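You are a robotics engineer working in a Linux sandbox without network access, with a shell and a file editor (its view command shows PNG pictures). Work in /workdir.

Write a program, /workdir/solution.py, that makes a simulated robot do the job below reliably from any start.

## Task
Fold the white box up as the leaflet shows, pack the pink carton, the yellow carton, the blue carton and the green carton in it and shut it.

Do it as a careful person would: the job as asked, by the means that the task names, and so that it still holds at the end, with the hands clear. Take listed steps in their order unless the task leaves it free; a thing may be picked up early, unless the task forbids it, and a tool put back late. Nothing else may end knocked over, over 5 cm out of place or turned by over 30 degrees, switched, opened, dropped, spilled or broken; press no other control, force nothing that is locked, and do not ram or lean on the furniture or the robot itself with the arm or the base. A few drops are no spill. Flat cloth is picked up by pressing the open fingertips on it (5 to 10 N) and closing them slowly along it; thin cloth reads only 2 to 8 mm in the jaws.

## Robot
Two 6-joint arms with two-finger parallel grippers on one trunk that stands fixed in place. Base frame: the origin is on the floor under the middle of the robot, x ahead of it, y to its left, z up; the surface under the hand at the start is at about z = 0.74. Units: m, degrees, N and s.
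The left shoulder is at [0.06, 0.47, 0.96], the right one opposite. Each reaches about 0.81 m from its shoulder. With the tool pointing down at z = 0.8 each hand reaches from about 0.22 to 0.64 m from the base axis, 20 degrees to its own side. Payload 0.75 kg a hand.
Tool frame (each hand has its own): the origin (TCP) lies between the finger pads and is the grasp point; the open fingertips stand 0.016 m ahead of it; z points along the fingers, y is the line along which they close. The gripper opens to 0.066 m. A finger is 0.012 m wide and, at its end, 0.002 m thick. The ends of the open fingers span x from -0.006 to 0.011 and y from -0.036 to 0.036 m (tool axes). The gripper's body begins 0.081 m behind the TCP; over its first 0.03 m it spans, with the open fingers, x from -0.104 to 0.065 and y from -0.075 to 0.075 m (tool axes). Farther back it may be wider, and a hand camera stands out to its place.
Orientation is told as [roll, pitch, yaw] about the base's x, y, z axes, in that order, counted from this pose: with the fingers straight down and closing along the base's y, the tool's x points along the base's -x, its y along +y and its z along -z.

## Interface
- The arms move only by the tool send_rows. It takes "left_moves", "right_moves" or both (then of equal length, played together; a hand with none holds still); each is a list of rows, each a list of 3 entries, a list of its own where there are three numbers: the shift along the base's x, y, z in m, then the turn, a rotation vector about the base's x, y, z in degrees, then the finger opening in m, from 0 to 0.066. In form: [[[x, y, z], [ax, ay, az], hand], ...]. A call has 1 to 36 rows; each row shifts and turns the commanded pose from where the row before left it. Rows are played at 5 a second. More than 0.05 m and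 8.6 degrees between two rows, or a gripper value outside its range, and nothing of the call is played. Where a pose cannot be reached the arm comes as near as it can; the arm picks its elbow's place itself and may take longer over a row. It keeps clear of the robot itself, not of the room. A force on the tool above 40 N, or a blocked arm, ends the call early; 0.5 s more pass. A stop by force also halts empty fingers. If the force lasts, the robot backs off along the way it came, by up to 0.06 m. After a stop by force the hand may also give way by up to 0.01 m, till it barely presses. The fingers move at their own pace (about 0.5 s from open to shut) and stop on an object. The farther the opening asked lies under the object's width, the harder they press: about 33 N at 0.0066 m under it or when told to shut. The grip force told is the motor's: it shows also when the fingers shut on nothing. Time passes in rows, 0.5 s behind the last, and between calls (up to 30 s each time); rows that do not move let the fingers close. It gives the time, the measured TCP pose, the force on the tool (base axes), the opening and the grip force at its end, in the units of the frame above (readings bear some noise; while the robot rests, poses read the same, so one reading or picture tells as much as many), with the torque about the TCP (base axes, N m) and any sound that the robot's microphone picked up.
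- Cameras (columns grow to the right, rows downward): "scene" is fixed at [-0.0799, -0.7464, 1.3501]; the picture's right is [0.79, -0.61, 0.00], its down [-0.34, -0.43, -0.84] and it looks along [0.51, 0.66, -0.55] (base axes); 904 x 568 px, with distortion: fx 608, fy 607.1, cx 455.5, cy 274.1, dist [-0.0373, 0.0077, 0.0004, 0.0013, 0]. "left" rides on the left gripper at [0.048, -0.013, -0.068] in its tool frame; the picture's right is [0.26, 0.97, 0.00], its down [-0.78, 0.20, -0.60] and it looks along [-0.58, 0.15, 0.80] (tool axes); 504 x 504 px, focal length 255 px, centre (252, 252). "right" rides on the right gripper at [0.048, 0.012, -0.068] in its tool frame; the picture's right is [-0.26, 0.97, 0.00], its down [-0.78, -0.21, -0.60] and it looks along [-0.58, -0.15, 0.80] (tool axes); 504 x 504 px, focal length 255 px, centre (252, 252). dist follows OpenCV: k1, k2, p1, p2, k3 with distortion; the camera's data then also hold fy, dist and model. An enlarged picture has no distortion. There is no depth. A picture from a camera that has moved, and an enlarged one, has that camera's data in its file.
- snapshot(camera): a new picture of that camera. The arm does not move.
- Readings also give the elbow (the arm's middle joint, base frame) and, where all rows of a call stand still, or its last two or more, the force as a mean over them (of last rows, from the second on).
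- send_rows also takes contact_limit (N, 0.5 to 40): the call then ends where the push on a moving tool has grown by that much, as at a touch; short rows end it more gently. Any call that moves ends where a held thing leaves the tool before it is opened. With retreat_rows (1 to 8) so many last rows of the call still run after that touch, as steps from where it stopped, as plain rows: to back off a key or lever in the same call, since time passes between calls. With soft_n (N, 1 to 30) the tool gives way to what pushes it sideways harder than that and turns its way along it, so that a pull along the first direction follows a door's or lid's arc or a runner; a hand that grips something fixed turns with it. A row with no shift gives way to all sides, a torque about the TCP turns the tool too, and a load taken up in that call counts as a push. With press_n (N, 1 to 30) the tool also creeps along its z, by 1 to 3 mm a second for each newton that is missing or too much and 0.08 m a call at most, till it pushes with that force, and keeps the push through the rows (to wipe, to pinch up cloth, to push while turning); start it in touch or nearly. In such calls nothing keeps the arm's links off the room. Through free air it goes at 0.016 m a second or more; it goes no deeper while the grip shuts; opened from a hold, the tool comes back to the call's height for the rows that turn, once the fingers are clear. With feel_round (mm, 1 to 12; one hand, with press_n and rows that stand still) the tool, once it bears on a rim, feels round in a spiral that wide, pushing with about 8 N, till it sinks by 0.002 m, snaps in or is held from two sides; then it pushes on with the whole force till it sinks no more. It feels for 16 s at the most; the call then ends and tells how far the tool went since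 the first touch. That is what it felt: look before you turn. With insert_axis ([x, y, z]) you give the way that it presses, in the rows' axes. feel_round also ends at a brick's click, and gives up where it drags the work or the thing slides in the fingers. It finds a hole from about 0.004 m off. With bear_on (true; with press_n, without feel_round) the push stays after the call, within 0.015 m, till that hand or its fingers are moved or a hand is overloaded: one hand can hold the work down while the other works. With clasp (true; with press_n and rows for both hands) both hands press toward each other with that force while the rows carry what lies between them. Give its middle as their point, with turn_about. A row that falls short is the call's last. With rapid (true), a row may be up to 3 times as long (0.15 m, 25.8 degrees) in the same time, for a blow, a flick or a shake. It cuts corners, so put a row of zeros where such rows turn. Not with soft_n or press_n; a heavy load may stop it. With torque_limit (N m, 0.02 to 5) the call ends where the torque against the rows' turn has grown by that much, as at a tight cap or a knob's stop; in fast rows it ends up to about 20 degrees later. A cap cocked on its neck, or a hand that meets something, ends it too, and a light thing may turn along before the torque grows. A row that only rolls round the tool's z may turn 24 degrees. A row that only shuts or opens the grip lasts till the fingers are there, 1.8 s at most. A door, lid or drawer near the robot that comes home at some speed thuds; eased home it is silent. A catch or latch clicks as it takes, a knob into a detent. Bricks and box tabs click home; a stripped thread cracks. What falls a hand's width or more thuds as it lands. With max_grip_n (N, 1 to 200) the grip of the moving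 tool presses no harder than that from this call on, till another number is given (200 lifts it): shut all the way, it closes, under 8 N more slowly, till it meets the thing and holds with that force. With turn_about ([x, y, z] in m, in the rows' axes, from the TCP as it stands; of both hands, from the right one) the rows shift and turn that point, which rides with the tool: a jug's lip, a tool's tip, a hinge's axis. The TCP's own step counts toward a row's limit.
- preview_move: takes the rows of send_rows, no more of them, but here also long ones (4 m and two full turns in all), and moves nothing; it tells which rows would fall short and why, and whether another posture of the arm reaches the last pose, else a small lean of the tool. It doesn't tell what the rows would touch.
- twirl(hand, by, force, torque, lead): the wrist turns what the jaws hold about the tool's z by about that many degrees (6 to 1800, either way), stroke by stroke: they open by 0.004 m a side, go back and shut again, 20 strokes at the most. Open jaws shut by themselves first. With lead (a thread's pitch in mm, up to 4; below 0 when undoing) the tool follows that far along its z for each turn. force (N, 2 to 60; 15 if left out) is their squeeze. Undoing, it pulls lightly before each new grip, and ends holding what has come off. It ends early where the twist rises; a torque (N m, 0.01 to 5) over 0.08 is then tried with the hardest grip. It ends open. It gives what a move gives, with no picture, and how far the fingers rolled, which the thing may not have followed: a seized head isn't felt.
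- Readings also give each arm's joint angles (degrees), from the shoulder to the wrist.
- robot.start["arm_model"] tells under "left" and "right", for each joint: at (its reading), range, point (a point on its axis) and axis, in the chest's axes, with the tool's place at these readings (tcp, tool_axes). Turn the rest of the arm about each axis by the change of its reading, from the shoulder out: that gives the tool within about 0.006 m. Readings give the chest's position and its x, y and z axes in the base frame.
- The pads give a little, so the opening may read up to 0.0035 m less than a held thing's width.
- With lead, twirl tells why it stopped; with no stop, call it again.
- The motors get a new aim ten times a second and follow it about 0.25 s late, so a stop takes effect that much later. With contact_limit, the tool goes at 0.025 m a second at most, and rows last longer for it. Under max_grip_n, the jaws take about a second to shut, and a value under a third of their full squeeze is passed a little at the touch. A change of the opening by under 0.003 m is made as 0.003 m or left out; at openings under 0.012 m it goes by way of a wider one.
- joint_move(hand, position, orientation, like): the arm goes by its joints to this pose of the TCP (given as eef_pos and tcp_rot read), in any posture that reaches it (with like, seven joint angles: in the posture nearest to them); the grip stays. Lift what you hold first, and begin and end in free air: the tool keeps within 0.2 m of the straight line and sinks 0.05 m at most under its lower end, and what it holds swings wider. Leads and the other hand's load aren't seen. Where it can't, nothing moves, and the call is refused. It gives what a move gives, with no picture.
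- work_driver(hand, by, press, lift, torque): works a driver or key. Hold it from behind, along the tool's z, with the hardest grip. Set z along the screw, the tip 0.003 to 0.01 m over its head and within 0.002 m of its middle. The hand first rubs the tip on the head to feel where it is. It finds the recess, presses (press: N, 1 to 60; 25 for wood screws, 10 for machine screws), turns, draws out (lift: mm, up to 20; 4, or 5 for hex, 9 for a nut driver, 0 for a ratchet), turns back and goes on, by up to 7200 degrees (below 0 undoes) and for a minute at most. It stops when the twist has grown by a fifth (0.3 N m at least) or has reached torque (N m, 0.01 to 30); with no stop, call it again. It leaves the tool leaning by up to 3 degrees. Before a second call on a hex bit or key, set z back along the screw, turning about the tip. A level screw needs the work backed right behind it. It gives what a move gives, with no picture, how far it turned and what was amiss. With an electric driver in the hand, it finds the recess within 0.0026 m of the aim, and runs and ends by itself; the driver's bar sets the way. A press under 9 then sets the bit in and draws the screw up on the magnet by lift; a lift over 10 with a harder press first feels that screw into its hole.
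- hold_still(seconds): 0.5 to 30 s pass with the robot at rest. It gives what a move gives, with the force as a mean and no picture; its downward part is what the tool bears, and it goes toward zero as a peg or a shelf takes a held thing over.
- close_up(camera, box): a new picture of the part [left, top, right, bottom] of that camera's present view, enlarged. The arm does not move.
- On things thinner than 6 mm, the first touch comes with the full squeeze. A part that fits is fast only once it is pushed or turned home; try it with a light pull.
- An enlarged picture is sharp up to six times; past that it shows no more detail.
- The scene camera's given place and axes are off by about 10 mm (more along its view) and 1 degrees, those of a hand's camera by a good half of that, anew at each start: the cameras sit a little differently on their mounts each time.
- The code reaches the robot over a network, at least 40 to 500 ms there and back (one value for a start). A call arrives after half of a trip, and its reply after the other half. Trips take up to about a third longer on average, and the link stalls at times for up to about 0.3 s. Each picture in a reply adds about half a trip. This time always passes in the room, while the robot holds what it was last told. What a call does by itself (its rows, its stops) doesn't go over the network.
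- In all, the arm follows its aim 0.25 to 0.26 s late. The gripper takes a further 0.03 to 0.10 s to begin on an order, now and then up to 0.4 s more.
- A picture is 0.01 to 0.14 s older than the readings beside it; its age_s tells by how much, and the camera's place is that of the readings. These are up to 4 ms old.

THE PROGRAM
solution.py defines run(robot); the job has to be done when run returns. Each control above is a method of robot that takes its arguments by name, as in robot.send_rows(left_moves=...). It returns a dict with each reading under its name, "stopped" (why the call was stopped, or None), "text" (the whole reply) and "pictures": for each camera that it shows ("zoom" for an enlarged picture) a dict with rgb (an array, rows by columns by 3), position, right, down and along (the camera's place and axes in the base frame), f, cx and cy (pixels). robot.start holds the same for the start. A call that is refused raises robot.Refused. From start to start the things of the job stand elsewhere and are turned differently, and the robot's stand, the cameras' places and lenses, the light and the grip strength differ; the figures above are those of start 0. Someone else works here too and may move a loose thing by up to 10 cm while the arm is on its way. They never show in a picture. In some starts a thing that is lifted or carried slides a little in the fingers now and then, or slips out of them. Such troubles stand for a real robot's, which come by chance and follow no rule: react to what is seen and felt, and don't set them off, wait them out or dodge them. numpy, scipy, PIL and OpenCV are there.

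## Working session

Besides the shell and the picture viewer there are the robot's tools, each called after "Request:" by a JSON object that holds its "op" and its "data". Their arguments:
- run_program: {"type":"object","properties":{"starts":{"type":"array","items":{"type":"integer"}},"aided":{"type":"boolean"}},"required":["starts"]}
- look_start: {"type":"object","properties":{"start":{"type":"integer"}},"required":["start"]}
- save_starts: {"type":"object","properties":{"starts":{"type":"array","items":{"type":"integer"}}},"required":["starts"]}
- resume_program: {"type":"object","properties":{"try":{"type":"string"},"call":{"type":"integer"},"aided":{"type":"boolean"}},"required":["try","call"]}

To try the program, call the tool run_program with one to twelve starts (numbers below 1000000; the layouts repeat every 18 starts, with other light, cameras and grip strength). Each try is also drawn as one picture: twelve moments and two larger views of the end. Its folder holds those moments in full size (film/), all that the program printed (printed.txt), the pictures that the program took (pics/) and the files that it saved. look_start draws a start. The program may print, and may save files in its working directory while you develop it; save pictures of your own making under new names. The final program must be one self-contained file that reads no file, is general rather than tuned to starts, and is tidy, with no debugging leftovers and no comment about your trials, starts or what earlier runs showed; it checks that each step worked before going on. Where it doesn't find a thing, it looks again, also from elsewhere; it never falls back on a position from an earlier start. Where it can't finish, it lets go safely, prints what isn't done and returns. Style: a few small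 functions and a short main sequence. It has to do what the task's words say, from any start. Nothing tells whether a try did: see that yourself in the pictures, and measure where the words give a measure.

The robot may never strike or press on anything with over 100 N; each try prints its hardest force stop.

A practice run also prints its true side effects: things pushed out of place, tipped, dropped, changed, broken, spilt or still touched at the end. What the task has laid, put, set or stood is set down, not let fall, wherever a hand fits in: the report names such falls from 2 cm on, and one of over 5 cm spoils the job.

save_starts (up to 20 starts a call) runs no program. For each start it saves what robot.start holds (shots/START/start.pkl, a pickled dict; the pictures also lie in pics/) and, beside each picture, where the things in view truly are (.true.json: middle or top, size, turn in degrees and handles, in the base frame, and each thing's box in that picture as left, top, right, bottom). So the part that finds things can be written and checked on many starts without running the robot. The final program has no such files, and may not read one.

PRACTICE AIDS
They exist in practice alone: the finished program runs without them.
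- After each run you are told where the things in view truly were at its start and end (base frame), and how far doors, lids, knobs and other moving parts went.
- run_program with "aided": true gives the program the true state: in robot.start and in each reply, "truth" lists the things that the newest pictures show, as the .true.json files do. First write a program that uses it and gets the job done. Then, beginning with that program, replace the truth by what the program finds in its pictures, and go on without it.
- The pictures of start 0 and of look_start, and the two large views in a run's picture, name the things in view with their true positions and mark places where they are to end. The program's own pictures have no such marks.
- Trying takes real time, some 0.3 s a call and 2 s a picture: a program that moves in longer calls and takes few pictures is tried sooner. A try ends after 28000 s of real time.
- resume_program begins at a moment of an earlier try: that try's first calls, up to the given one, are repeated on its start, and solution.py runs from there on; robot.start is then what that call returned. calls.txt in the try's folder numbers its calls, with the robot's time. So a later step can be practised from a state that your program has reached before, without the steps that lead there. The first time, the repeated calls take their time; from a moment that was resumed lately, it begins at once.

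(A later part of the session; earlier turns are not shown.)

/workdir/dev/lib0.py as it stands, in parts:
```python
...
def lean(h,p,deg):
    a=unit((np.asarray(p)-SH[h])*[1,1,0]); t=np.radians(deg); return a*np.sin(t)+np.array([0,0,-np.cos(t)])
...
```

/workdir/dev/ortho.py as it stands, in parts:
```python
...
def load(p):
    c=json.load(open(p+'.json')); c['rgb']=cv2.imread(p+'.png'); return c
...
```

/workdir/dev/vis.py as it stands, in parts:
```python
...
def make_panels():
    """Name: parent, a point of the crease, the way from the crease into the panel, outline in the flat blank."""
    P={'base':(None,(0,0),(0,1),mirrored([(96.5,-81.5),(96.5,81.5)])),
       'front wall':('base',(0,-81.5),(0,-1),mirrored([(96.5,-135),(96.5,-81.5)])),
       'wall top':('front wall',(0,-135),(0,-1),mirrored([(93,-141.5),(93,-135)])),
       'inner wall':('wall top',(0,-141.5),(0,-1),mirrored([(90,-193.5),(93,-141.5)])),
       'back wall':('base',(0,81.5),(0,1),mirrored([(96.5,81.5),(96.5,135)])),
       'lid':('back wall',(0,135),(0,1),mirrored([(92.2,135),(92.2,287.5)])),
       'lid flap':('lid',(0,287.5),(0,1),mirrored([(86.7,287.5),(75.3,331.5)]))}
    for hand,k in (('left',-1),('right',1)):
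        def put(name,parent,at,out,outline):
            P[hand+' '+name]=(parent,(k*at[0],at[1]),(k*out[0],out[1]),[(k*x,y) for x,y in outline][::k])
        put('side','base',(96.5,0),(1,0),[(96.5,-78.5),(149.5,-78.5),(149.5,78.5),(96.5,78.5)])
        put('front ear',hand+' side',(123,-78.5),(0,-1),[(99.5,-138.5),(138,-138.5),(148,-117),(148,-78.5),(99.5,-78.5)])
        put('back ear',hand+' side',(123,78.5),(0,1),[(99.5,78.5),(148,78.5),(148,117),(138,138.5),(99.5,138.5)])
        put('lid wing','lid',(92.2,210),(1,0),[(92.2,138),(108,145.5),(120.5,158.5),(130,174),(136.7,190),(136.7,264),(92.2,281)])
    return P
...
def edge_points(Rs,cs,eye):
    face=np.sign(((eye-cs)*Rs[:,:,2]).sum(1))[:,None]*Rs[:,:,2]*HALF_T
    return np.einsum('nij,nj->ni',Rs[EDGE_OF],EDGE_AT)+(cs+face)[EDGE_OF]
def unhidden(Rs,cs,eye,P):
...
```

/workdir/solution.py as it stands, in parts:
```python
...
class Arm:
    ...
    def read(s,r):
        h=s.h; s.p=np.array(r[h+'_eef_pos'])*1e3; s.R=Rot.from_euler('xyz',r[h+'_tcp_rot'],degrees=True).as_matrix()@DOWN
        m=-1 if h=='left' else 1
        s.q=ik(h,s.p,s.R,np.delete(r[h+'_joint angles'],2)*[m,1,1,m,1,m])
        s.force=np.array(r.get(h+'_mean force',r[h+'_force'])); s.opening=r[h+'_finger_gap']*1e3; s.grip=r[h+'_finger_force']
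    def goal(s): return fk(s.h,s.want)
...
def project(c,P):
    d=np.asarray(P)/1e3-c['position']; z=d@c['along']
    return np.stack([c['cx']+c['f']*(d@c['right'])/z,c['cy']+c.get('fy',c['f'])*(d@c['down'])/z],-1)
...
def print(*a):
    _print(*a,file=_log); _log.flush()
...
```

View /workdir/pics/s.png

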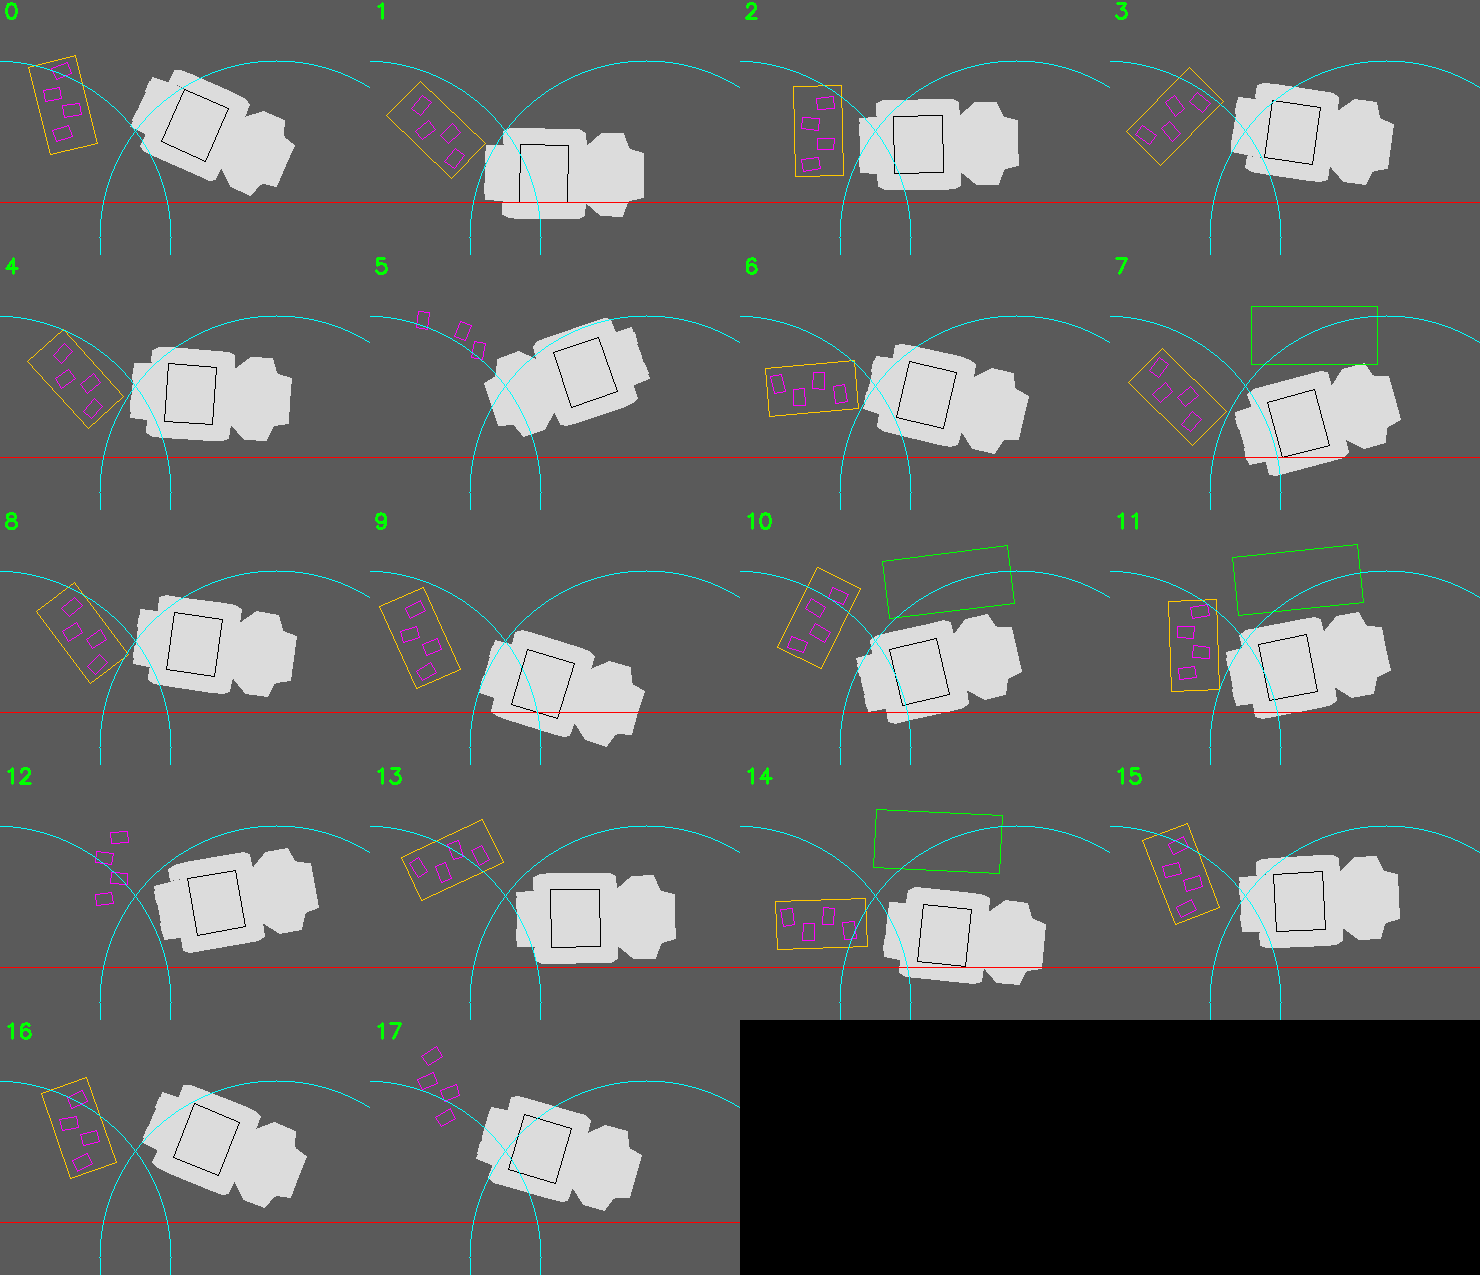

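```bash
mkdir -p /workdir/src; cd /workdir; cat > src/a_base.py <<'E'
"""Fold the white mailer box, pack the four cartons in it and shut it.

Lengths are in mm, angles in degrees, forces in N. The box's own axes: x to its right side,
y to its back wall, z up. A hand's pose is that of the point midway between its fingertips.
"""
from collections import namedtuple

import cv2
import numpy as np
from scipy.ndimage import map_coordinates
from scipy.optimize import least_squares
from scipy.spatial.transform import Rotation

X, Y, Z = np.eye(3)


class Failed(Exception):
    """A step that could not be done."""


# ---------------------------------------------------------------- geometry

def sin(a):
    return np.sin(np.radians(a))


def cos(a):
    return np.cos(np.radians(a))


def atan2(y, x):
    return np.degrees(np.arctan2(y, x))


def wrap(a):
    return (a + 180) % 360 - 180


def unit(v):
    return np.asarray(v, float) / np.linalg.norm(v)


def turn(vector):
    """Rotation matrix of a rotation vector."""
    return cv2.Rodrigues(np.radians(np.asarray(vector, float)))[0]


def turn_vector(R):
    return Rotation.from_matrix(R).as_rotvec(degrees=True)


def pointing_down(across):
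    """Axes of a hand that points down and closes along this level direction."""
    return np.column_stack([np.cross(across, -Z), across, -Z])


# ---------------------------------------------------------------- the arms

SHOULDER = {'left': np.array([60., 470, 960]), 'right': np.array([60., -470, 960])}
UPPER_ARM, FOREARM, WRIST, CRANK = 305.9, 300.0, 200.0, 11.31
WRIST_TO_TOOL = np.array([[0., 0, 1], [0, 1, 0], [-1, 0, 0]])
TIPS = np.array([3.6, 0, 16])
STIFFNESS = np.array([86, 530, 455, 21, 74, 21])  # N m per radian
OPEN = 66

# press: force that the hand is to exert; finger: which fingertip exerts it (-1 or 1, 0 for both).
Pose = namedtuple('Pose', 'p R gap press finger', defaults=(np.zeros(3), 0))


def forearm_axes(q):
    return turn(Z * q[0]) @ turn(Y * (q[1] + q[2] - 90))


def forward(hand, q):
    F = forearm_axes(q)
    R = F @ turn(X * q[3]) @ turn(Y * q[4]) @ turn(X * q[5]) @ WRIST_TO_TOOL
    elbow = SHOULDER[hand] + turn(Z * q[0]) @ turn(Y * (q[1] + CRANK)) @ Z * UPPER_ARM
    return elbow + F[:, 0] * FOREARM + R @ (Z * WRIST + TIPS), R


def wrist_from_shoulder(hand, p, R):
    return p - R @ (Z * WRIST + TIPS) - SHOULDER[hand]


def inverse(hand, p, R, near=None):
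    """Joint angles for a pose: those nearest to `near`, else those with the plain wrist."""
    w = wrist_from_shoulder(hand, p, R)
    d = np.linalg.norm(w)
    up, down = (np.degrees(np.arccos(min(1, (a * a + d * d - b * b) / (2 * a * d))))
                for a, b in ((UPPER_ARM, FOREARM), (FOREARM, UPPER_ARM)))
    q = np.zeros(6)
    q[:3] = atan2(w[1], w[0]), 90 - atan2(w[2], np.hypot(*w[:2])) - up - CRANK, up + down + CRANK
    W = forearm_axes(q).T @ R @ WRIST_TO_TOOL.T
    q[3:] = atan2(W[1, 0], -W[2, 0]), atan2(np.hypot(*W[1:, 0]), W[0, 0]), atan2(W[0, 1], W[0, 2])
    if near is None:
        return q
    flipped = q * [1, 1, 1, 1, -1, 1] + [0, 0, 0, 180, 0, 180]
    return min((near + wrap(c - near) for c in (q, flipped)), key=lambda c: abs(c - near).sum())


def joint_play(q):
    """How far the joints sag under the arm's weight, and how far they trail for their friction."""
    hand = (turn(Y * (q[1] + q[2] - 90)) @ turn(X * q[3]) @ turn(Y * q[4]))[0, 0]
    elbow = 0.0152 * FOREARM * sin(q[1] + q[2]) + 0.745 * hand
    shoulder = elbow + 0.0309 * UPPER_ARM * sin(q[1] + CRANK)
    return (np.array([0, 0.11 * shoulder, 0.15 * elbow, 0, 0, 0]),
            np.array([0.19, 0.43 + 0.028 * abs(shoulder), 0.47, 0.2, 0.18, 0.2]))


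def joint_give(hand, q, pose):
    """How far the joints' aims must lie beyond the joints for the hand to press as the pose asks."""
    def finger(angles):
        p, R = forward(hand, angles)
        return p + R[:, 1] * pose.finger * pose.gap / 2
    levers = np.array([finger(q + e * 0.1) - finger(q) for e in np.eye(6)]) / np.radians(0.1) / 1000
    return np.degrees(levers @ pose.press / STIFFNESS)


class Arm:
    """One arm: its readings, and the rows that bring it to a pose in spite of its soft joints."""

    def __init__(self, hand, reply):
        self.hand = hand
        self.offset = np.zeros(6)
        self.read(reply)
        self.bias = np.zeros(6)
        self.restart(min(OPEN, round(self.opening)))
        self.aim = self.tool(self.q - joint_play(self.q)[0])

    def tool(self, q):
        p, R = forward(self.hand, q)
        return p - R @ TIPS, R

    def read(self, reply):
        R = Rotation.from_euler('xyz', reply[self.hand + '_tcp_rot'], degrees=True).as_matrix() * [-1, 1, -1]
        p = np.array(reply[self.hand + '_eef_pos']) * 1000 + R @ TIPS
        m = -1 if self.hand == 'left' else 1
        self.q = inverse(self.hand, p, R, np.delete(reply[self.hand + '_joint angles'], 2) * [m, 1, 1, m, 1, m])
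        self.opening = reply[self.hand + '_finger_gap'] * 1000
        self.grip = reply[self.hand + '_finger_force']
        self.force = np.array(reply[self.hand + '_force'])

    def restart(self, gap):
        """Go on from where the arm is, as the robot does after a stop."""
        self.want, self.driven, self.trail = self.q.copy(), self.q.copy(), np.zeros(6)
        self.aim = self.tool(self.q)
        self.last = Pose(*self.pose(), gap)

    def pose(self):
        return forward(self.hand, self.q + self.offset)

    def goal(self):
        p, R = forward(self.hand, self.want + self.offset)
        return self.last._replace(p=p, R=R)

    def steps(self, poses, shift, angle):
        """The path through these poses, in steps of one row."""
        a, out = self.goal(), []
        for b in poses:
            w = turn_vector(b.R @ a.R.T)
            n = int(max(np.linalg.norm(b.p - a.p) / shift, np.linalg.norm(w) / angle) + 0.999) or 1
            out += [Pose(a.p + (b.p - a.p) * k, turn(w * k) @ a.R, a.gap + (b.gap - a.gap) * k,
                         a.press + (b.press - a.press) * k, b.finger or a.finger) for k in np.arange(1, n + 1) / n]
            a = b
        return out

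    def row(self, pose):
        self.last = pose
        self.want = inverse(self.hand, pose.p, pose.R, self.want + self.offset) - self.offset
        q = self.want + joint_give(self.hand, self.want, pose)
        self.trail = np.clip(self.trail + (q - self.driven) / 0.05, -1, 1)
        self.driven = q
        sag, friction = joint_play(q)
        before, self.aim = self.aim, self.tool(q - sag + self.trail * friction - self.bias)
        return [((self.aim[0] - before[0]) / 1000).tolist(), turn_vector(self.aim[1] @ before[1].T).tolist(),
                float(np.clip(pose.gap, 0, OPEN)) / 1000]


# ---------------------------------------------------------------- the box as a model

HALF_CARD = 1.5
Panel = namedtuple('Panel', 'parent crease outward outline')


def make_panels():
    """The panels of the flat blank, parents first."""
    def both(*half):
        return np.array([*half, *((-x, y) for x, y in half[::-1])], float)

    panels = {
        'base': Panel(None, (0, 0), (0, 1), both((96.5, -81.5), (96.5, 81.5))),
        'front wall': Panel('base', (0, -81.5), (0, -1), both((97.3, -135.5), (97.3, -81.5))),
        'wall top': Panel('front wall', (0, -135), (0, -1), both((93, -141.5), (93, -135))),
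        'inner wall': Panel('wall top', (0, -141.5), (0, -1), both((90, -193.5), (93, -141.5))),
        'back wall': Panel('base', (0, 81.5), (0, 1), both((97, 81.5), (97, 135))),
        'lid': Panel('back wall', (0, 135), (0, 1), both((92.2, 135), (92.2, 287.2))),
        'lid flap': Panel('lid', (0, 287.2), (0, 1), both((86.7, 287.2), (75.3, 331.5)))}
    right = {
        'side': ('base', (96.5, 0), (1, 0), [(96.5, -78.5), (149.5, -78.5), (149.5, 78.5), (96.5, 78.5)]),
        'front ear': ('side', (123, -78.5), (0, -1),
                      [(99.5, -138.5), (138, -138.5), (148, -117), (148, -78.5), (99.5, -78.5)]),
        'back ear': ('side', (123, 78.5), (0, 1),
                     [(99.5, 78.5), (148, 78.5), (148, 117), (138, 138.5), (99.5, 138.5)]),
        'lid wing': ('lid', (92.2, 210), (1, 0),
                     [(92.2, 139.3), (107.6, 146), (119.8, 159), (129.2, 174.3), (136.7, 190), (136.7, 264),
                      (92.2, 280.3)])}
    for side, k in (('left ', -1), ('right ', 1)):
        for name, (parent, crease, outward, outline) in right.items():
            panels[side + name] = Panel(side + parent if parent == 'side' else parent, (k * crease[0], crease[1]),
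                                        (k * outward[0], outward[1]), (np.array(outline) * [k, 1])[::k])
    return panels


PANELS = make_panels()
NAMES = list(PANELS)


def within(outline, xy, margin=0.0):
    """Which points lie in a convex outline."""
    edges = np.roll(outline, -1, 0) - outline
    normals = edges[:, ::-1] * [1, -1] / np.linalg.norm(edges, axis=1)[:, None]
    return (xy @ normals.T - (outline * normals).sum(1) < margin).all(-1)


def make_edges():
    """Points along all cut edges: their panel, their place in the blank, and the way out of the card."""
    rows = [[0, k * x, y, 0, n] for k in (1, -1) for x in range(38, 70, 5) for y, n in ((-76.5, 1), (-72.5, -1))]
    for i, (name, panel) in enumerate(PANELS.items()):
        for a, b in zip(panel.outline, np.roll(panel.outline, -1, 0)):
            count, out = int(np.linalg.norm(b - a) / 5), unit(b - a)[::-1] * [1, -1]
            for k in range(count):
                p = a + (b - a) * (k + 0.5) / count
                tab = name == 'inner wall' and out[1] < -0.9 and 35 < abs(p[0]) < 70
                if not any(within(other.outline, p + out) for other in PANELS.values()):
                    rows.append([i, *(p + 3 * tab * out), *out])
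    rows = np.array(rows)
    return rows[:, 0].astype(int), np.insert(rows[:, 1:3], 2, 0, 1), np.insert(rows[:, 3:], 2, 0, 1)


EDGE_PANEL, EDGE_POINT, EDGE_OUT = make_edges()


def place_panels(centre, yaw, angles):
    """For each panel, the turn and shift that take its middle plane from the flat blank to its place."""
    Rs, shifts = [turn(Z * yaw)], [centre + Z * HALF_CARD]
    for name, angle in zip(NAMES[1:], angles):
        panel = PANELS[name]
        parent, crease = NAMES.index(panel.parent), np.array([*panel.crease, 0])
        bend = turn(np.array([panel.outward[1], -panel.outward[0], 0]) * angle)
        shifts.append(shifts[parent] + Rs[parent] @ (crease - bend @ crease))
        Rs.append(Rs[parent] @ bend)
    return np.array(Rs), np.array(shifts)


def edge_points(Rs, shifts, eye):
    """The cut edges of those faces that are turned to the eye."""
    faces = shifts + np.sign(((eye - shifts) * Rs[:, :, 2]).sum(1))[:, None] * Rs[:, :, 2] * HALF_CARD
    return np.einsum('nij,nj->ni', Rs[EDGE_PANEL], EDGE_POINT) + faces[EDGE_PANEL]


def unhidden(Rs, shifts, eye, points):
    seen = np.ones(len(points), bool)
    for i, panel in enumerate(PANELS.values()):
        e, p = (eye - shifts[i]) @ Rs[i], (points - shifts[i]) @ Rs[i]
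        t = e[2] / (e[2] - p[:, 2] + 1e-9)
        crossing = (e + (p - e) * t[:, None])[:, :2]
        seen &= ~((EDGE_PANEL != i) & (t > 0) & (t < 1) & within(panel.outline, crossing, HALF_CARD))
    return seen


# ---------------------------------------------------------------- pictures

Camera = namedtuple('Camera', 'R eye f centre')
TIP_CORNERS = np.array([[5.2, -33, 0], [-5.1, -33, 0], [-5.1, 33, 0], [5.2, 33, 0]])
# Flank, end and flank of each open finger, as the right hand's camera sees them from its nominal place.
TIP_OUTLINES = np.array([[[114.5, 250.6], [161.9, 223.1], [173.6, 244.3], [162.7, 303.2]],
                         [[374.1, 263.1], [343.2, 205.6], [341.7, 179.0], [405.9, 184.9]]])


def pixels(camera, points):
    d = (points - camera.eye) @ camera.R
    return camera.centre + camera.f * d[..., :2] / np.maximum(d[..., 2:], 1)


def brightness(picture):
    """Log brightness, in which an edge is as high in shadow as in light."""
    return cv2.GaussianBlur(np.log(picture['rgb'].astype(np.float32).mean(2) + 25), (0, 0), 0.8)


def sample(image, uv):
    return map_coordinates(image, [uv[..., 1], uv[..., 0]], order=1, mode='nearest')


def find_steps(image, uv, normals, reach):
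    """How far along each normal the best step from bright to dark lies, and its height."""
    s = np.arange(-reach - 1, reach + 1.1, 0.5)
    values = sample(image, uv[:, None] + normals[:, None] * s[:, None])
    drop, s = values[:, :-4] - values[:, 4:], s[2:-2]
    k = np.clip((drop * np.exp(-0.5 * (s / reach) ** 2)).argmax(1), 1, len(s) - 2)
    a, b, c = (drop[np.arange(len(k)), k + j] for j in (-1, 0, 1))
    return s[k] + np.clip(0.25 * (a - c) / np.minimum(a - 2 * b + c, -1e-6), -0.5, 0.5), b


def fit_fingertip(image, outline):
    def points():
        t = np.diff(outline, axis=0)
        normals = t[:, ::-1] * [-1, 1] / np.linalg.norm(t, axis=1)[:, None]
        along = outline[:3, None] + t[:, None] * np.linspace(0.13, 0.87, 15)[:, None]
        return along.reshape(-1, 2), np.repeat(normals, 15, 0)

    uv, normals = points()
    shifts = np.mgrid[-60:61:2, -60:61:2].reshape(2, -1).T
    soft = cv2.GaussianBlur(image, (0, 0), 1.5)
    outer, inner, deep = (sample(soft, uv + normals * k + shifts[:, None]) for k in (-4, 4, 6))
    outline = outline + shifts[(np.clip(outer - inner, -0.3, 0.3) - 0.3 * deep).mean(1).argmax()]
    for reach in (6, 4, 3):
        uv, normals = points()
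        found = (uv + normals * find_steps(image, uv, normals, reach)[0][:, None]).reshape(3, -1, 2)
        lines = [cv2.fitLine(np.float32(q), cv2.DIST_HUBER, 0, 0.01, 0.01).astype(float).reshape(2, 2) for q in found]
        corners = [a[1] + a[0] * np.linalg.lstsq(np.column_stack([a[0], -b[0]]), b[1] - a[1], rcond=None)[0][0]
                   for a, b in zip(lines, lines[1:])]
        ends = [a[1] + a[0] * ((p - a[1]) @ a[0]) for a, p in zip(lines[::2], outline[::3])]
        outline = np.array([ends[0], *corners, ends[1]])
    return outline


Mount = namedtuple('Mount', 'camera clear misfit')


def find_mount(arm, picture):
    """Where the camera sits on the hand, from the open fingertips, and which pixels they leave clear."""
    p, R = forward(arm.hand, arm.q)
    axes = np.column_stack([picture['right'], picture['down'], picture['along']])
    camera = Camera(R.T @ axes, (np.array(picture['position']) * 1000 - p) @ R, picture['f'],
                    np.array([picture['cx'], picture['cy']]) - 0.5)
    image, k = brightness(picture), 1 if arm.hand == 'right' else -1
    outlines = np.array([fit_fingertip(image[:, ::k].copy(), outline) for outline in TIP_OUTLINES])
    if k < 0:
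        outlines[..., 0] = image.shape[1] - 1 - outlines[..., 0]
    seen = outlines[:, 1:3].reshape(4, 2)
    fit = least_squares(lambda eye: (pixels(camera._replace(eye=eye), TIP_CORNERS * [1, k, 1]) - seen).ravel(),
                        camera.eye)
    clear = np.ones(image.shape, np.uint8)
    for a, b, c, d in outlines:
        cv2.fillPoly(clear, [np.int32([b + 12 * (a - b), b, c, c + 12 * (d - c)])], 0)
    return Mount(camera._replace(eye=fit.x), cv2.erode(clear, np.ones((13, 13), np.uint8)) > 0, abs(fit.fun).max())


# ---------------------------------------------------------------- where everything is

# The estimate: per arm six joint offsets and the camera's tilt on its mount; the box's place and yaw;
# the creases' angles; and the small error that each picture's pose has of its own.
ARM_PART = {'right': slice(0, 9), 'left': slice(9, 18)}
CENTRE, YAW, ANGLES, JITTER = slice(18, 21), 21, slice(22, 36), slice(36, 42)
ARM_SPREAD, JITTER_SPREAD = [1.2, 0.7, 0.7, 2, 1.5, 2, 0.6, 0.6, 0.6], [0.3, 0.3, 0.3, 0.15, 0.15, 0.15]


def angle_index(name):
    return ANGLES.start + NAMES.index(name) - 1


class View:
    """One picture of a hand's camera, and how well an estimate agrees with it."""

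    def __init__(self, arm, picture, mount):
        self.hand, self.q, self.mount = arm.hand, arm.q.copy(), mount
        self.rgb, self.image = picture['rgb'], brightness(picture)

    def camera(self, x):
        part, jitter = x[ARM_PART[self.hand]], x[JITTER]
        p, R = forward(self.hand, self.q + part[:6])
        R = turn(jitter[3:]) @ R @ turn(part[6:])
        return self.mount.camera._replace(R=R @ self.mount.camera.R, eye=p + jitter[:3] + R @ self.mount.camera.eye)

    def shows(self, uv):
        cells = np.int32(np.clip(uv, 0, np.array(self.image.shape[::-1]) - 1))
        return self.mount.clear[cells[..., 1], cells[..., 0]] & (cells > 3).all(-1) & (cells < len(self.image) - 4).all(-1)

    def edges(self, x):
        """The unhidden cut edges: their numbers, points, ways out of the card, and ways along the edge."""
        eye = self.camera(x).eye
        Rs, shifts = place_panels(x[CENTRE], x[YAW], x[ANGLES])
        points = edge_points(Rs, shifts, eye)
        k = np.flatnonzero(unhidden(Rs, shifts, eye, points))
        out, along = (np.einsum('nij,nj->ni', Rs[EDGE_PANEL[k]], v[k]) for v in (EDGE_OUT, np.cross(Z, EDGE_OUT)))
        return k, points[k], out, along

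    def project(self, camera, points, out, along):
        """Pixels, normals in the picture, and weights (0 where an edge can't be seen)."""
        uv = pixels(camera, points)
        t = pixels(camera, points + along) - uv
        length = np.linalg.norm(t, axis=-1) + 1e-9
        normals = t[..., ::-1] * [1, -1] / length[..., None]
        width = ((pixels(camera, points + out) - uv) * normals).sum(-1)
        usable = self.shows(uv) & ((points - camera.eye) @ camera.R[:, 2] > 20) & (abs(width) > 0.1)
        return uv, normals * np.sign(width)[..., None], usable * np.minimum(length, 1)

    def support(self, soft, blur, *edges):
        uv, normals, weight = self.project(*edges)
        drop = sample(soft, uv - normals * blur) - sample(soft, uv + normals * blur)
        return (weight * (np.clip(drop, -0.05, 0.3) - 0.08)).sum(-1)

    def search_place(self, x, shift, angle):
        """The estimate with the box shifted and turned, by up to so much, to where the picture shows it."""
        camera, (_, points, out, along) = self.camera(x), self.edges(x)
        step = max(4, shift / 15)
        blur = np.clip(0.6 * step * camera.f / (camera.eye[2] - x[CENTRE][2]), 2, 6)
        soft, every = cv2.GaussianBlur(self.image, (0, 0), blur * 0.7), 2 + int(shift > 60)
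        grid = np.arange(-shift, shift + 0.1, step)
        shifts = np.array([(a, b, 0) for a in grid for b in grid])
        best = (-np.inf,)
        for yaw in np.arange(-angle, angle + 0.1, step * 0.4):
            R = turn(Z * yaw).T
            moved = (points[::every] - x[CENTRE]) @ R + x[CENTRE] + shifts[:, None]
            score = self.support(soft, blur, camera, moved, out[::every] @ R, along[::every] @ R)
            score -= (shifts ** 2).sum(1) / shift ** 2 * 0.3
            best = max(best, (score.max(), yaw, score.argmax()))
        x = x.copy()
        x[CENTRE] += shifts[best[2]]
        x[YAW] += best[1]
        return x

    def search_angle(self, x, name, low, high):
        """The estimate with one crease at the angle that the picture shows."""
        camera, soft, trials = self.camera(x), cv2.GaussianBlur(self.image, (0, 0), 1.2), []
        for angle in np.arange(low, high + 0.1, 1.5):
            trial = x.copy()
            trial[angle_index(name)] = angle
            trials.append((self.support(soft, 2, camera, *self.edges(trial)[1:]), angle, trial))
        return max(trials, key=lambda t: t[:2])[2]

    def fit(self, mean, covariance, x):
        """Kalman update from the cut edges, begun at x: estimate, covariance, and the edges expected and found."""
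        root = np.linalg.cholesky(covariance)
        z = np.linalg.solve(root, x - mean)
        for reach in (14, 9, 6, 4, 3, 3):
            k, *edges = self.edges(x)
            uv, normals, weight = self.project(self.camera(x), *edges)
            k, uv, normals, weight = (v[weight > 0] for v in (k, uv, normals, weight))
            gap, height = find_steps(self.image, uv, normals, reach)
            weight = weight * np.clip((height - 0.05) / 0.15, 0, 1) * self.shows(uv + normals * gap[:, None])
            J = np.zeros((len(k), len(x)))
            for i, nudged in enumerate(x + np.eye(len(x)) * 0.01):
                camera = self.camera(nudged)
                points = edge_points(*place_panels(nudged[CENTRE], nudged[YAW], nudged[ANGLES]), self.camera(x).eye)
                J[:, i] = ((pixels(camera, points[k]) - uv) * normals).sum(1) / 0.01
            J, step = J @ root, np.zeros(len(x))
            for scale in reach / np.array([1, 2, 4, 5]):
                w = weight / (1 + ((gap - J @ step) / scale) ** 2) ** 2 / max(2, reach / 1.5) ** 2
                information = J.T @ (J * w[:, None]) + np.eye(len(x))
                step = np.linalg.solve(information, J.T @ (w * gap) - z)
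            z = z + step
            x = mean + root @ z
        found = (abs(gap - J @ step) < 1.5) & (height > 0.08)
        return x, root @ np.linalg.inv(information) @ root.T, k, k[found]
E
cat > src/b_cell.py <<'E'


class Cell:
    """The robot's two arms and what it knows of the box."""

    def __init__(self, robot):
        self.robot = robot
        self.reply = robot.hold_still(seconds=0.5)
        self.left, self.right = self.arms = [Arm(hand, self.reply) for hand in ('left', 'right')]
        self.mounts = {}
        self.x = np.zeros(JITTER.stop)
        self.x[CENTRE], self.x[YAW] = (370, -190, 740), 180
        self.covariance = np.diag(np.square(ARM_SPREAD * 2 + [1, 1, 2, 1] + [0.2] * 14 + JITTER_SPREAD))

    def at(self, x, y, z=0.0):
        """A point of the box's axes in the robot's."""
        return self.x[CENTRE] + self.way(x, y, z)

    def way(self, x, y, z=0.0):
        return turn(Z * self.x[YAW]) @ np.array([x, y, z], float)

    def angle(self, name):
        return self.x[angle_index(name)]

    def expect(self, name, angle, spread):
        self.forget(angle_index(name), spread)
        self.x[angle_index(name)] = angle

    def forget(self, index, spread):
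        for i, s in np.broadcast(np.arange(len(self.x))[index], spread):
            self.covariance[i], self.covariance[:, i] = 0, 0
            self.covariance[i, i] = s * s

    def move(self, arm, poses, shift=28, angle=5.5, **options):
        """Play a path; tells whether it was played to its end."""
        steps = arm.steps(poses, shift, angle)
        for i in range(0, len(steps), 36):
            rows = [arm.row(pose) for pose in steps[i:i + 36]]
            self.reply = self.robot.send_rows(**{arm.hand + '_moves': rows}, **options)
            for each in self.arms:
                each.read(self.reply)
            if self.reply['stopped'] or 'out of reach' in self.reply['text']:
                arm.restart(arm.last.gap)
                return False
        return True

    def travel(self, arm, pose, height=75):
        """Up, across by the joints, and down to a pose in free air."""
        start, level = arm.goal()._replace(press=np.zeros(3)), self.x[CENTRE][2] + height
        a, b = (np.array([*p[:2], max(p[2], level)]) for p in (start.p, pose.p))
        q0, q1 = inverse(arm.hand, a, start.R, arm.want), inverse(arm.hand, b, pose.R)
        n = int(abs(q1 - q0).max() / 12) + 1
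        across = [Pose(*forward(arm.hand, q0 + (q1 - q0) * k / n), pose.gap) for k in range(1, n + 1)]
        across = [step._replace(p=np.array([*step.p[:2], max(step.p[2], level)])) for step in across]
        if not self.move(arm, [start._replace(p=a), *across, pose], shift=38, angle=7):
            return False
        arm.bias += 0.7 * (arm.q - arm.want)
        return True

    def view(self, arm):
        picture = self.robot.snapshot(camera=arm.hand)['pictures'][arm.hand]
        known = self.mounts.get(arm.hand)
        if known is None or known.misfit > 1:
            mount = find_mount(arm, picture)
            self.mounts[arm.hand] = mount if known is None or mount.misfit < known.misfit else known
        return View(arm, picture, self.mounts[arm.hand])

    def look(self, arm, shift=24, angle=8, creases=()):
        """Take a picture and bring the estimate up to date; tells whether the box was found.

        The box may have moved by `shift` and turned by `angle`; creases: (name, lowest, highest angle).
        """
        view = self.view(arm)
        self.x[JITTER] = 0
        self.forget(JITTER, JITTER_SPREAD)
        x = self.x
        if shift:
            self.forget([18, 19, YAW], [6, 6, 3])
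            x = view.search_place(x, shift, angle)
        for name, low, high in creases:
            self.forget(angle_index(name), 5)
            x = view.search_angle(x, name, low, high)
        x, covariance, expected, found = view.fit(x, self.covariance, x)
        self.seen = view, x, expected, found
        if len(found) < 25 or len(found) < 0.6 * len(expected):
            return False
        self.x, self.covariance = x, covariance
        for each in self.arms:
            each.offset = x[ARM_PART[each.hand]][:6].copy()
        return True
E
cat > dev/devtools.py <<'E'


# ======== development only
import pickle, builtins
np.set_printoptions(precision=1, suppress=True, linewidth=170)
_log=open('log.txt','w')
def log(*a):
    builtins.print(*a,file=_log); _log.flush()
TRUTH={}
def note(r):
    for t in r.get('truth',[]) or []: TRUTH[t['name'].replace('white box ','')]=t
def short(n): return ''.join(w[0] for w in n.split())
def true_angles(r=None):
    T={t['name'].replace('white box ',''):t for t in (r or {}).get('truth',[]) or []} if r else TRUTH
    return ' '.join('%s=%.1f'%(short(k),t['now']) for k,t in sorted(T.items()) if 'now' in t and abs(t['now'])>0.15)
def save(c):
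    with open('states.pkl','ab') as f: pickle.dump((c.reply['clock'],{k:v for k,v in c.__dict__.items() if k in ('x','covariance','memo')},{h:(tuple(m.camera),np.packbits(m.clear),m.misfit) for h,m in c.mounts.items()},[{k:(tuple(v) if k=='last' else v) for k,v in a.__dict__.items()} for a in c.arms]),f)
_move,_look,_init=Cell.move,Cell.look,Cell.__init__
def _i(c,robot):
    _init(c,robot)
    if 'SAVED' in globals():
        _,d,m,arms=SAVED; c.__dict__.update(d)
        c.mounts={h:Mount(Camera(*v[0]),np.unpackbits(v[1]).reshape(504,504)>0,v[2]) for h,v in m.items()}
        for a,d in zip(c.arms,arms): a.__dict__.update(d); a.last=Pose(*a.last)
def _m(c,arm,poses,*a,**k):
    ok=_move(c,arm,poses,*a,**k); note(c.reply)
    if not ok: log('   STOP t%.0f'%c.reply['clock'],c.reply['stopped'],[v for k,v in c.reply.items() if 'out of reach' in k])
    s=[v for k,v in c.reply.items() if ('sound' in k or 'heard' in k) and v]
    if s: log('   SOUND',s)
    save(c); return ok
NLOOK=[0]
def _l(c,arm,*a,**k):
    before=dict(x=c.x.copy(),cov=c.covariance.copy()); snap=c.robot.snapshot; got={}
    class R:
        def snapshot(s,**k): got.update(snap(**k)); return got
    robot,c.robot=c.robot,R()
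    try: ok=_look(c,arm,*a,**k)
    finally: c.robot=robot
    note(got); view,x,exp,found=c.seen; t=TRUTH.get('white box'); NLOOK[0]+=1
    c.reply['clock']=got.get('clock',c.reply['clock'])
    err='err %s %.0f'%(x[18:20]-np.array(t['centre'][:2])*1e3,wrap(x[YAW]-t['yaw'])) if t and any(u['name']=='white box' for u in got['truth']) else ''
    log('look%d'%NLOOK[0],arm.hand[0],'t%.0f'%c.reply['clock'],'ok' if ok else 'FAIL','%d/%d'%(len(found),len(exp)),x[18:22],err,'|',' '.join('%s=%.0f'%(short(n),v) for n,v in zip(NAMES[1:],x[ANGLES]) if abs(v)>1),'| true',true_angles(got))
    im=view.rgb[...,::-1].copy(); cam=view.camera(x); uv=pixels(cam,edge_points(*place_panels(x[CENTRE],x[YAW],x[ANGLES]),cam.eye))
    for i in exp: cv2.circle(im,tuple(np.int32(uv[i]+.5).tolist()),1,(0,200,0) if i in found else (0,0,255),-1)
    cv2.imwrite('look%02d.jpg'%NLOOK[0],im)
    pickle.dump(dict(before,hand=arm.hand,q=view.q,png=cv2.imencode('.png',view.rgb)[1],mount=(tuple(view.mount.camera),np.packbits(view.mount.clear),view.mount.misfit),a=a,k=k,truth=got.get('truth'),after=x),open('look%02d.pkl'%NLOOK[0],'wb'))
    save(c); return ok
Cell.move,Cell.look,Cell.__init__=_m,_l,_i
E
cat > dev/b2.py <<'E'
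"""b2.py exp.py [run clock] : solution.py = src/*.py + devtools + exp (+ saved state)"""
import sys,pickle,glob
src=''.join(open(f).read() for f in sorted(glob.glob('/workdir/src/*.py')))
if sys.argv[1]!='final':
    src+=open('/workdir/dev/devtools.py').read()
    if len(sys.argv)>2:
        d=glob.glob('/workdir/runs/%03d_*'%int(sys.argv[2].split(':')[0])+(sys.argv[2].split(':')[1] if ':' in sys.argv[2] else ''))[0]; t=float(sys.argv[3]); f=open(d+'/states.pkl','rb'); S=[]
        try:
            while True: S.append(pickle.load(f))
        except EOFError: pass
        st=min(S[::-1],key=lambda x:abs(x[0]-t))
        import zlib,base64
        src+='import zlib,base64\nSAVED=pickle.loads(zlib.decompress(base64.b64decode(%r)))\n'%base64.b64encode(zlib.compress(pickle.dumps(st)))
        calls=[l.split() for l in open(d+'/calls.txt')]
        print(d.split('/')[-1],'clock',st[0],'call',min(calls,key=lambda l:abs(float(l[1])-st[0]))[:4])
    src+=open(sys.argv[1]).read()
compile(src,'solution.py','exec')
open('/workdir/solution.py','w').write(src)
E
head -5 runs/023_start2/calls.txt; python3 - <<'E'
import pickle
S=pickle.load(open('/workdir/shots/3/start.pkl','rb')); print(S.keys())
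E
```

```text
1 3.6 s send_rows
2 3.7 s snapshot
3 5.7 s send_rows
4 5.7 s snapshot
5 7.7 s send_rows
dict_keys(['stopped', 'text', 'clock', 'left_eef_pos', 'left_tcp_rot', 'left_force', 'left_moment', 'left_finger_gap', 'left_finger_force', 'left_joint angles', 'left_elbow', 'right_eef_pos', 'right_tcp_rot', 'right_force', 'right_moment', 'right_finger_gap', 'right_finger_force', 'right_joint angles', 'right_elbow', 'chest position', 'chest axes', 'pictures', 'arm_model'])
```

```bash
cd /workdir; cat > src/c_fold.py <<'E'


# ---------------------------------------------------------------- folding a flap with one hand

INNER, MIDDLE, OUTER = -1, 0, 1


class Section:
    """An upright plane through a line on the table, in which a hand works; x runs outward from the line."""

    def __init__(self, cell, arm, point, outward, side=None):
        self.origin, self.out = cell.at(*point), cell.way(*outward)
        self.axis = np.cross(Z, self.out)
        self.side = side or min((1, -1), key=lambda k: abs(
            inverse(arm.hand, self.origin, pointing_down(k * self.out))[5]))

    def pose(self, finger, x, z, lean, gap, press=0.0):
        """One fingertip at (x, z), the hand leaning outward by `lean` and pressing down with that tip."""
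        R = turn(self.axis * lean) @ pointing_down(self.side * self.out)
        tip = self.origin + self.out * x + Z * z
        return Pose(tip - R[:, 1] * self.side * finger * gap / 2, R, gap, -Z * press, self.side * finger)

    def tip(self, arm, finger):
        p, R = arm.pose()
        p = p + R[:, 1] * self.side * finger * arm.opening / 2 - self.origin
        return np.array([p @ self.out, p[2]])
E
cat > dev/x1.py <<'E'
def rep(c,a,S,tag,name):
    p,R=a.pose(); lean=turn_vector(R@pointing_down(S.side*S.out).T); t=TRUTH.get('white box')
    log('%-7s t%.0f'%(tag,c.reply['clock']),'out',S.tip(a,1),'in',S.tip(a,-1),'lean %.1f pitch %.1f yaw %.1f'%(lean@S.axis,lean@S.out,lean[2]),'F',np.array([a.force@S.out,a.force@S.axis,a.force[2]]).round(),'gap %.1f'%a.opening,a.grip,'ang',[TRUTH.get(n,{}).get('now') for n in name.split(',')],t and '%.0f'%((np.array(t['centre'])*1e3-S.origin)@S.out))
def survey(c):
    a=c.right
    c.travel(a,Pose(np.array([370,-140,980.]),turn(X*10)@pointing_down(X),OPEN)); c.look(a,160,180)
    c.travel(a,Pose(c.at(-40,0,90),pointing_down(c.way(-1,0)),OPEN)); c.look(a,0)
    c.travel(a,Pose(c.at(0,200,130),pointing_down(c.way(0,-1)),OPEN)); c.look(a,0)
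    c.travel(a,Pose(c.at(0,80,110),pointing_down(c.way(1,0)),OPEN)); c.look(a,0)
    log(c.x[:9],np.sqrt(np.diag(c.covariance))[:22],c.mounts['right'].misfit)
def stroke(c,a,name,point,L,squeeze=7,P=15,slow=False):
    th=c.angle(name); S=Section(c,a,point,PANELS[name].outward); e=L*cos(th)
    def go(pts,tag,**k): c.move(a,pts,**k); rep(c,a,S,tag,name)
    c.travel(a,S.pose(OUTER,e+6,L*sin(th)+12,6,OPEN))
    go([S.pose(OUTER,e+6,4,6,OPEN),S.pose(OUTER,e+6,0,6,OPEN,2)],'down',shift=12)
    go([S.pose(OUTER,e-4-0.12*L*sin(th),0,6,OPEN,2)],'touch',shift=5)
    x=S.tip(a,INNER)[0]; 
    go([S.pose(INNER,x,3,3.5,OPEN,2),S.pose(INNER,x,3,3.5,OPEN,P)],'press')
    go([S.pose(INNER,x,3,3.5,62,P)._replace(gap=56)]*3,'close',max_grip_n=squeeze)
    g=a.opening
    if slow:
        for r in (0,-5,-10,-15,-20,-28,-35): go([S.pose(INNER,x,3,r,g,P)._replace(gap=g-8)],'roll')
    else: go([S.pose(INNER,x,3,r,g,P)._replace(gap=g-8) for r in (3.5,-3,-10,-17,-24,-30,-35,-35,-35,-35,-35,-35)],'roll',angle=8,shift=45)
    g=a.opening
    go([S.pose(INNER,x,3,-33,g,0),S.pose(INNER,x,8,-20,min(66,g+6)),S.pose(INNER,x,25+L*sin(th),0,OPEN)],'off')
    c.look(a,creases=[(name,0,100)])
def run(robot):
    c=Cell(robot); survey(c); a=c.right
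    for i in range(3): stroke(c,a,'left side',(-96.5,45),53,slow=i==0)
    for i in range(3): stroke(c,a,'right side',(96.5,45),53)
E
python3 dev/b2.py dev/x1.py
```

```text
(no output)
```

Request:
{"op": "run_program", "data": {"starts": [15], "aided": true}}

```text
start 15: the program ran to its end; ended at 99 s after 63 calls; force stops 0; side effects: none; picture: runs/024_start15/film.png
truly, at the start (base frame, m): white box middle [0.394, -0.181, 0.741], turned -177.0 degrees; pink carton middle [0.581, 0.222, 0.76], turned 115.0 degrees; white box inside top [0.394, -0.183, 0.743], turned -177.0 degrees; yellow carton middle [0.499, 0.244, 0.76], turned 105.0 degrees; blue carton middle [0.454, 0.173, 0.76], turned 108.0 degrees; green carton middle [0.372, 0.195, 0.76], turned 118.0 degrees; order board middle [0.486, 0.212, 0.744], turned 111.0 degrees; white box inner wall middle [0.385, -0.014, 0.741], turned to -0.0 degrees (shut 90.0, open 0.0); white box right front ear middle [0.266, -0.08, 0.741], turned to -0.0 degrees (shut 90.0, open 0.0); white box wall top middle [0.387, -0.043, 0.741], turned to -0.0 degrees (shut 90.0, open 0.0); white box front wall middle [0.388, -0.073, 0.741], turned to -0.0 degrees (shut 90.0, open 0.0); white box right side middle [0.271, -0.187, 0.741], turned to 0.0 degrees (shut 90.0, open 0.0); white box right back ear middle [0.277, -0.294, 0.741], turned to 0.0 degrees (shut 90.0, open 0.0); white box left front ear middle [0.511, -0.067, 0.741], turned to -0.0 degrees (shut 90.0, open 0.0); white box back wall middle [0.399, -0.289, 0.741], turned to -0.0 degrees (shut 90.0, open 0.0); white box left side middle [0.517, -0.175, 0.741], turned to 0.0 degrees (shut 90.0, open 0.0)
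truly, at the end (base frame, m): white box middle [0.405, -0.174, 0.742], turned -178.0 degrees; pink carton middle [0.581, 0.222, 0.76], turned 115.0 degrees; white box inside top [0.405, -0.176, 0.743], turned -178.0 degrees; yellow carton middle [0.499, 0.244, 0.76], turned 105.0 degrees; blue carton middle [0.454, 0.173, 0.76], turned 108.0 degrees; green carton middle [0.372, 0.195, 0.76], turned 118.0 degrees; white box right side middle [0.284, -0.179, 0.752], turned to 22.3 degrees (shut 90.0, open 0.0); white box right back ear middle [0.288, -0.286, 0.752], turned to 0.0 degrees (shut 90.0, open 0.0); white box back wall middle [0.409, -0.282, 0.742], turned to 0.0 degrees (shut 90.0, open 0.0); white box right front ear middle [0.28, -0.071, 0.752], turned to 0.0 degrees (shut 90.0, open 0.0); white box right lid wing middle [0.3, -0.393, 0.742], turned to 0.0 degrees (shut 90.0, open 0.0); white box front wall middle [0.401, -0.066, 0.742], turned to 0.0 degrees (shut 90.0, open 0.0); white box lid middle [0.413, -0.385, 0.742], turned to -0.0 degrees (shut 90.0, open 0.0); white box wall top middle [0.4, -0.036, 0.742], turned to -0.0 degrees (shut 90.0, open 0.0); white box inner wall middle [0.399, -0.007, 0.742], turned to -0.0 degrees (shut 90.0, open 0.0); white box left side middle [0.528, -0.17, 0.743], turned to 3.2 degrees (shut 90.0, open 0.0)
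truly, parts that move: white box inner wall turns from 90 (shut) to 0 (open) degrees: -0 at the start, -0 to -0 on the way, -0 at the end; white box right front ear turns from 90 (shut) to 0 (open) degrees: -0 at the start, -0 to -0 on the way, 0 at the end; white box wall top turns from 90 (shut) to 0 (open) degrees: -0 at the start, -0 to -0 on the way, -0 at the end; white box front wall turns from 90 (shut) to 0 (open) degrees: -0 at the start, -0 to -0 on the way, 0 at the end; white box right side turns from 90 (shut) to 0 (open) degrees: 0 at the start, 0 to 48.8 on the way, 22.3 at the end; white box right back ear turns from 90 (shut) to 0 (open) degrees: 0 at the start, 0 to 0 on the way, 0 at the end; white box left front ear turns from 90 (shut) to 0 (open) degrees: -0 at the start, -0 to -0 on the way, 0 at the end; white box back wall turns from 90 (shut) to 0 (open) degrees: -0 at the start, -0 to -0 on the way, 0 at the end
```

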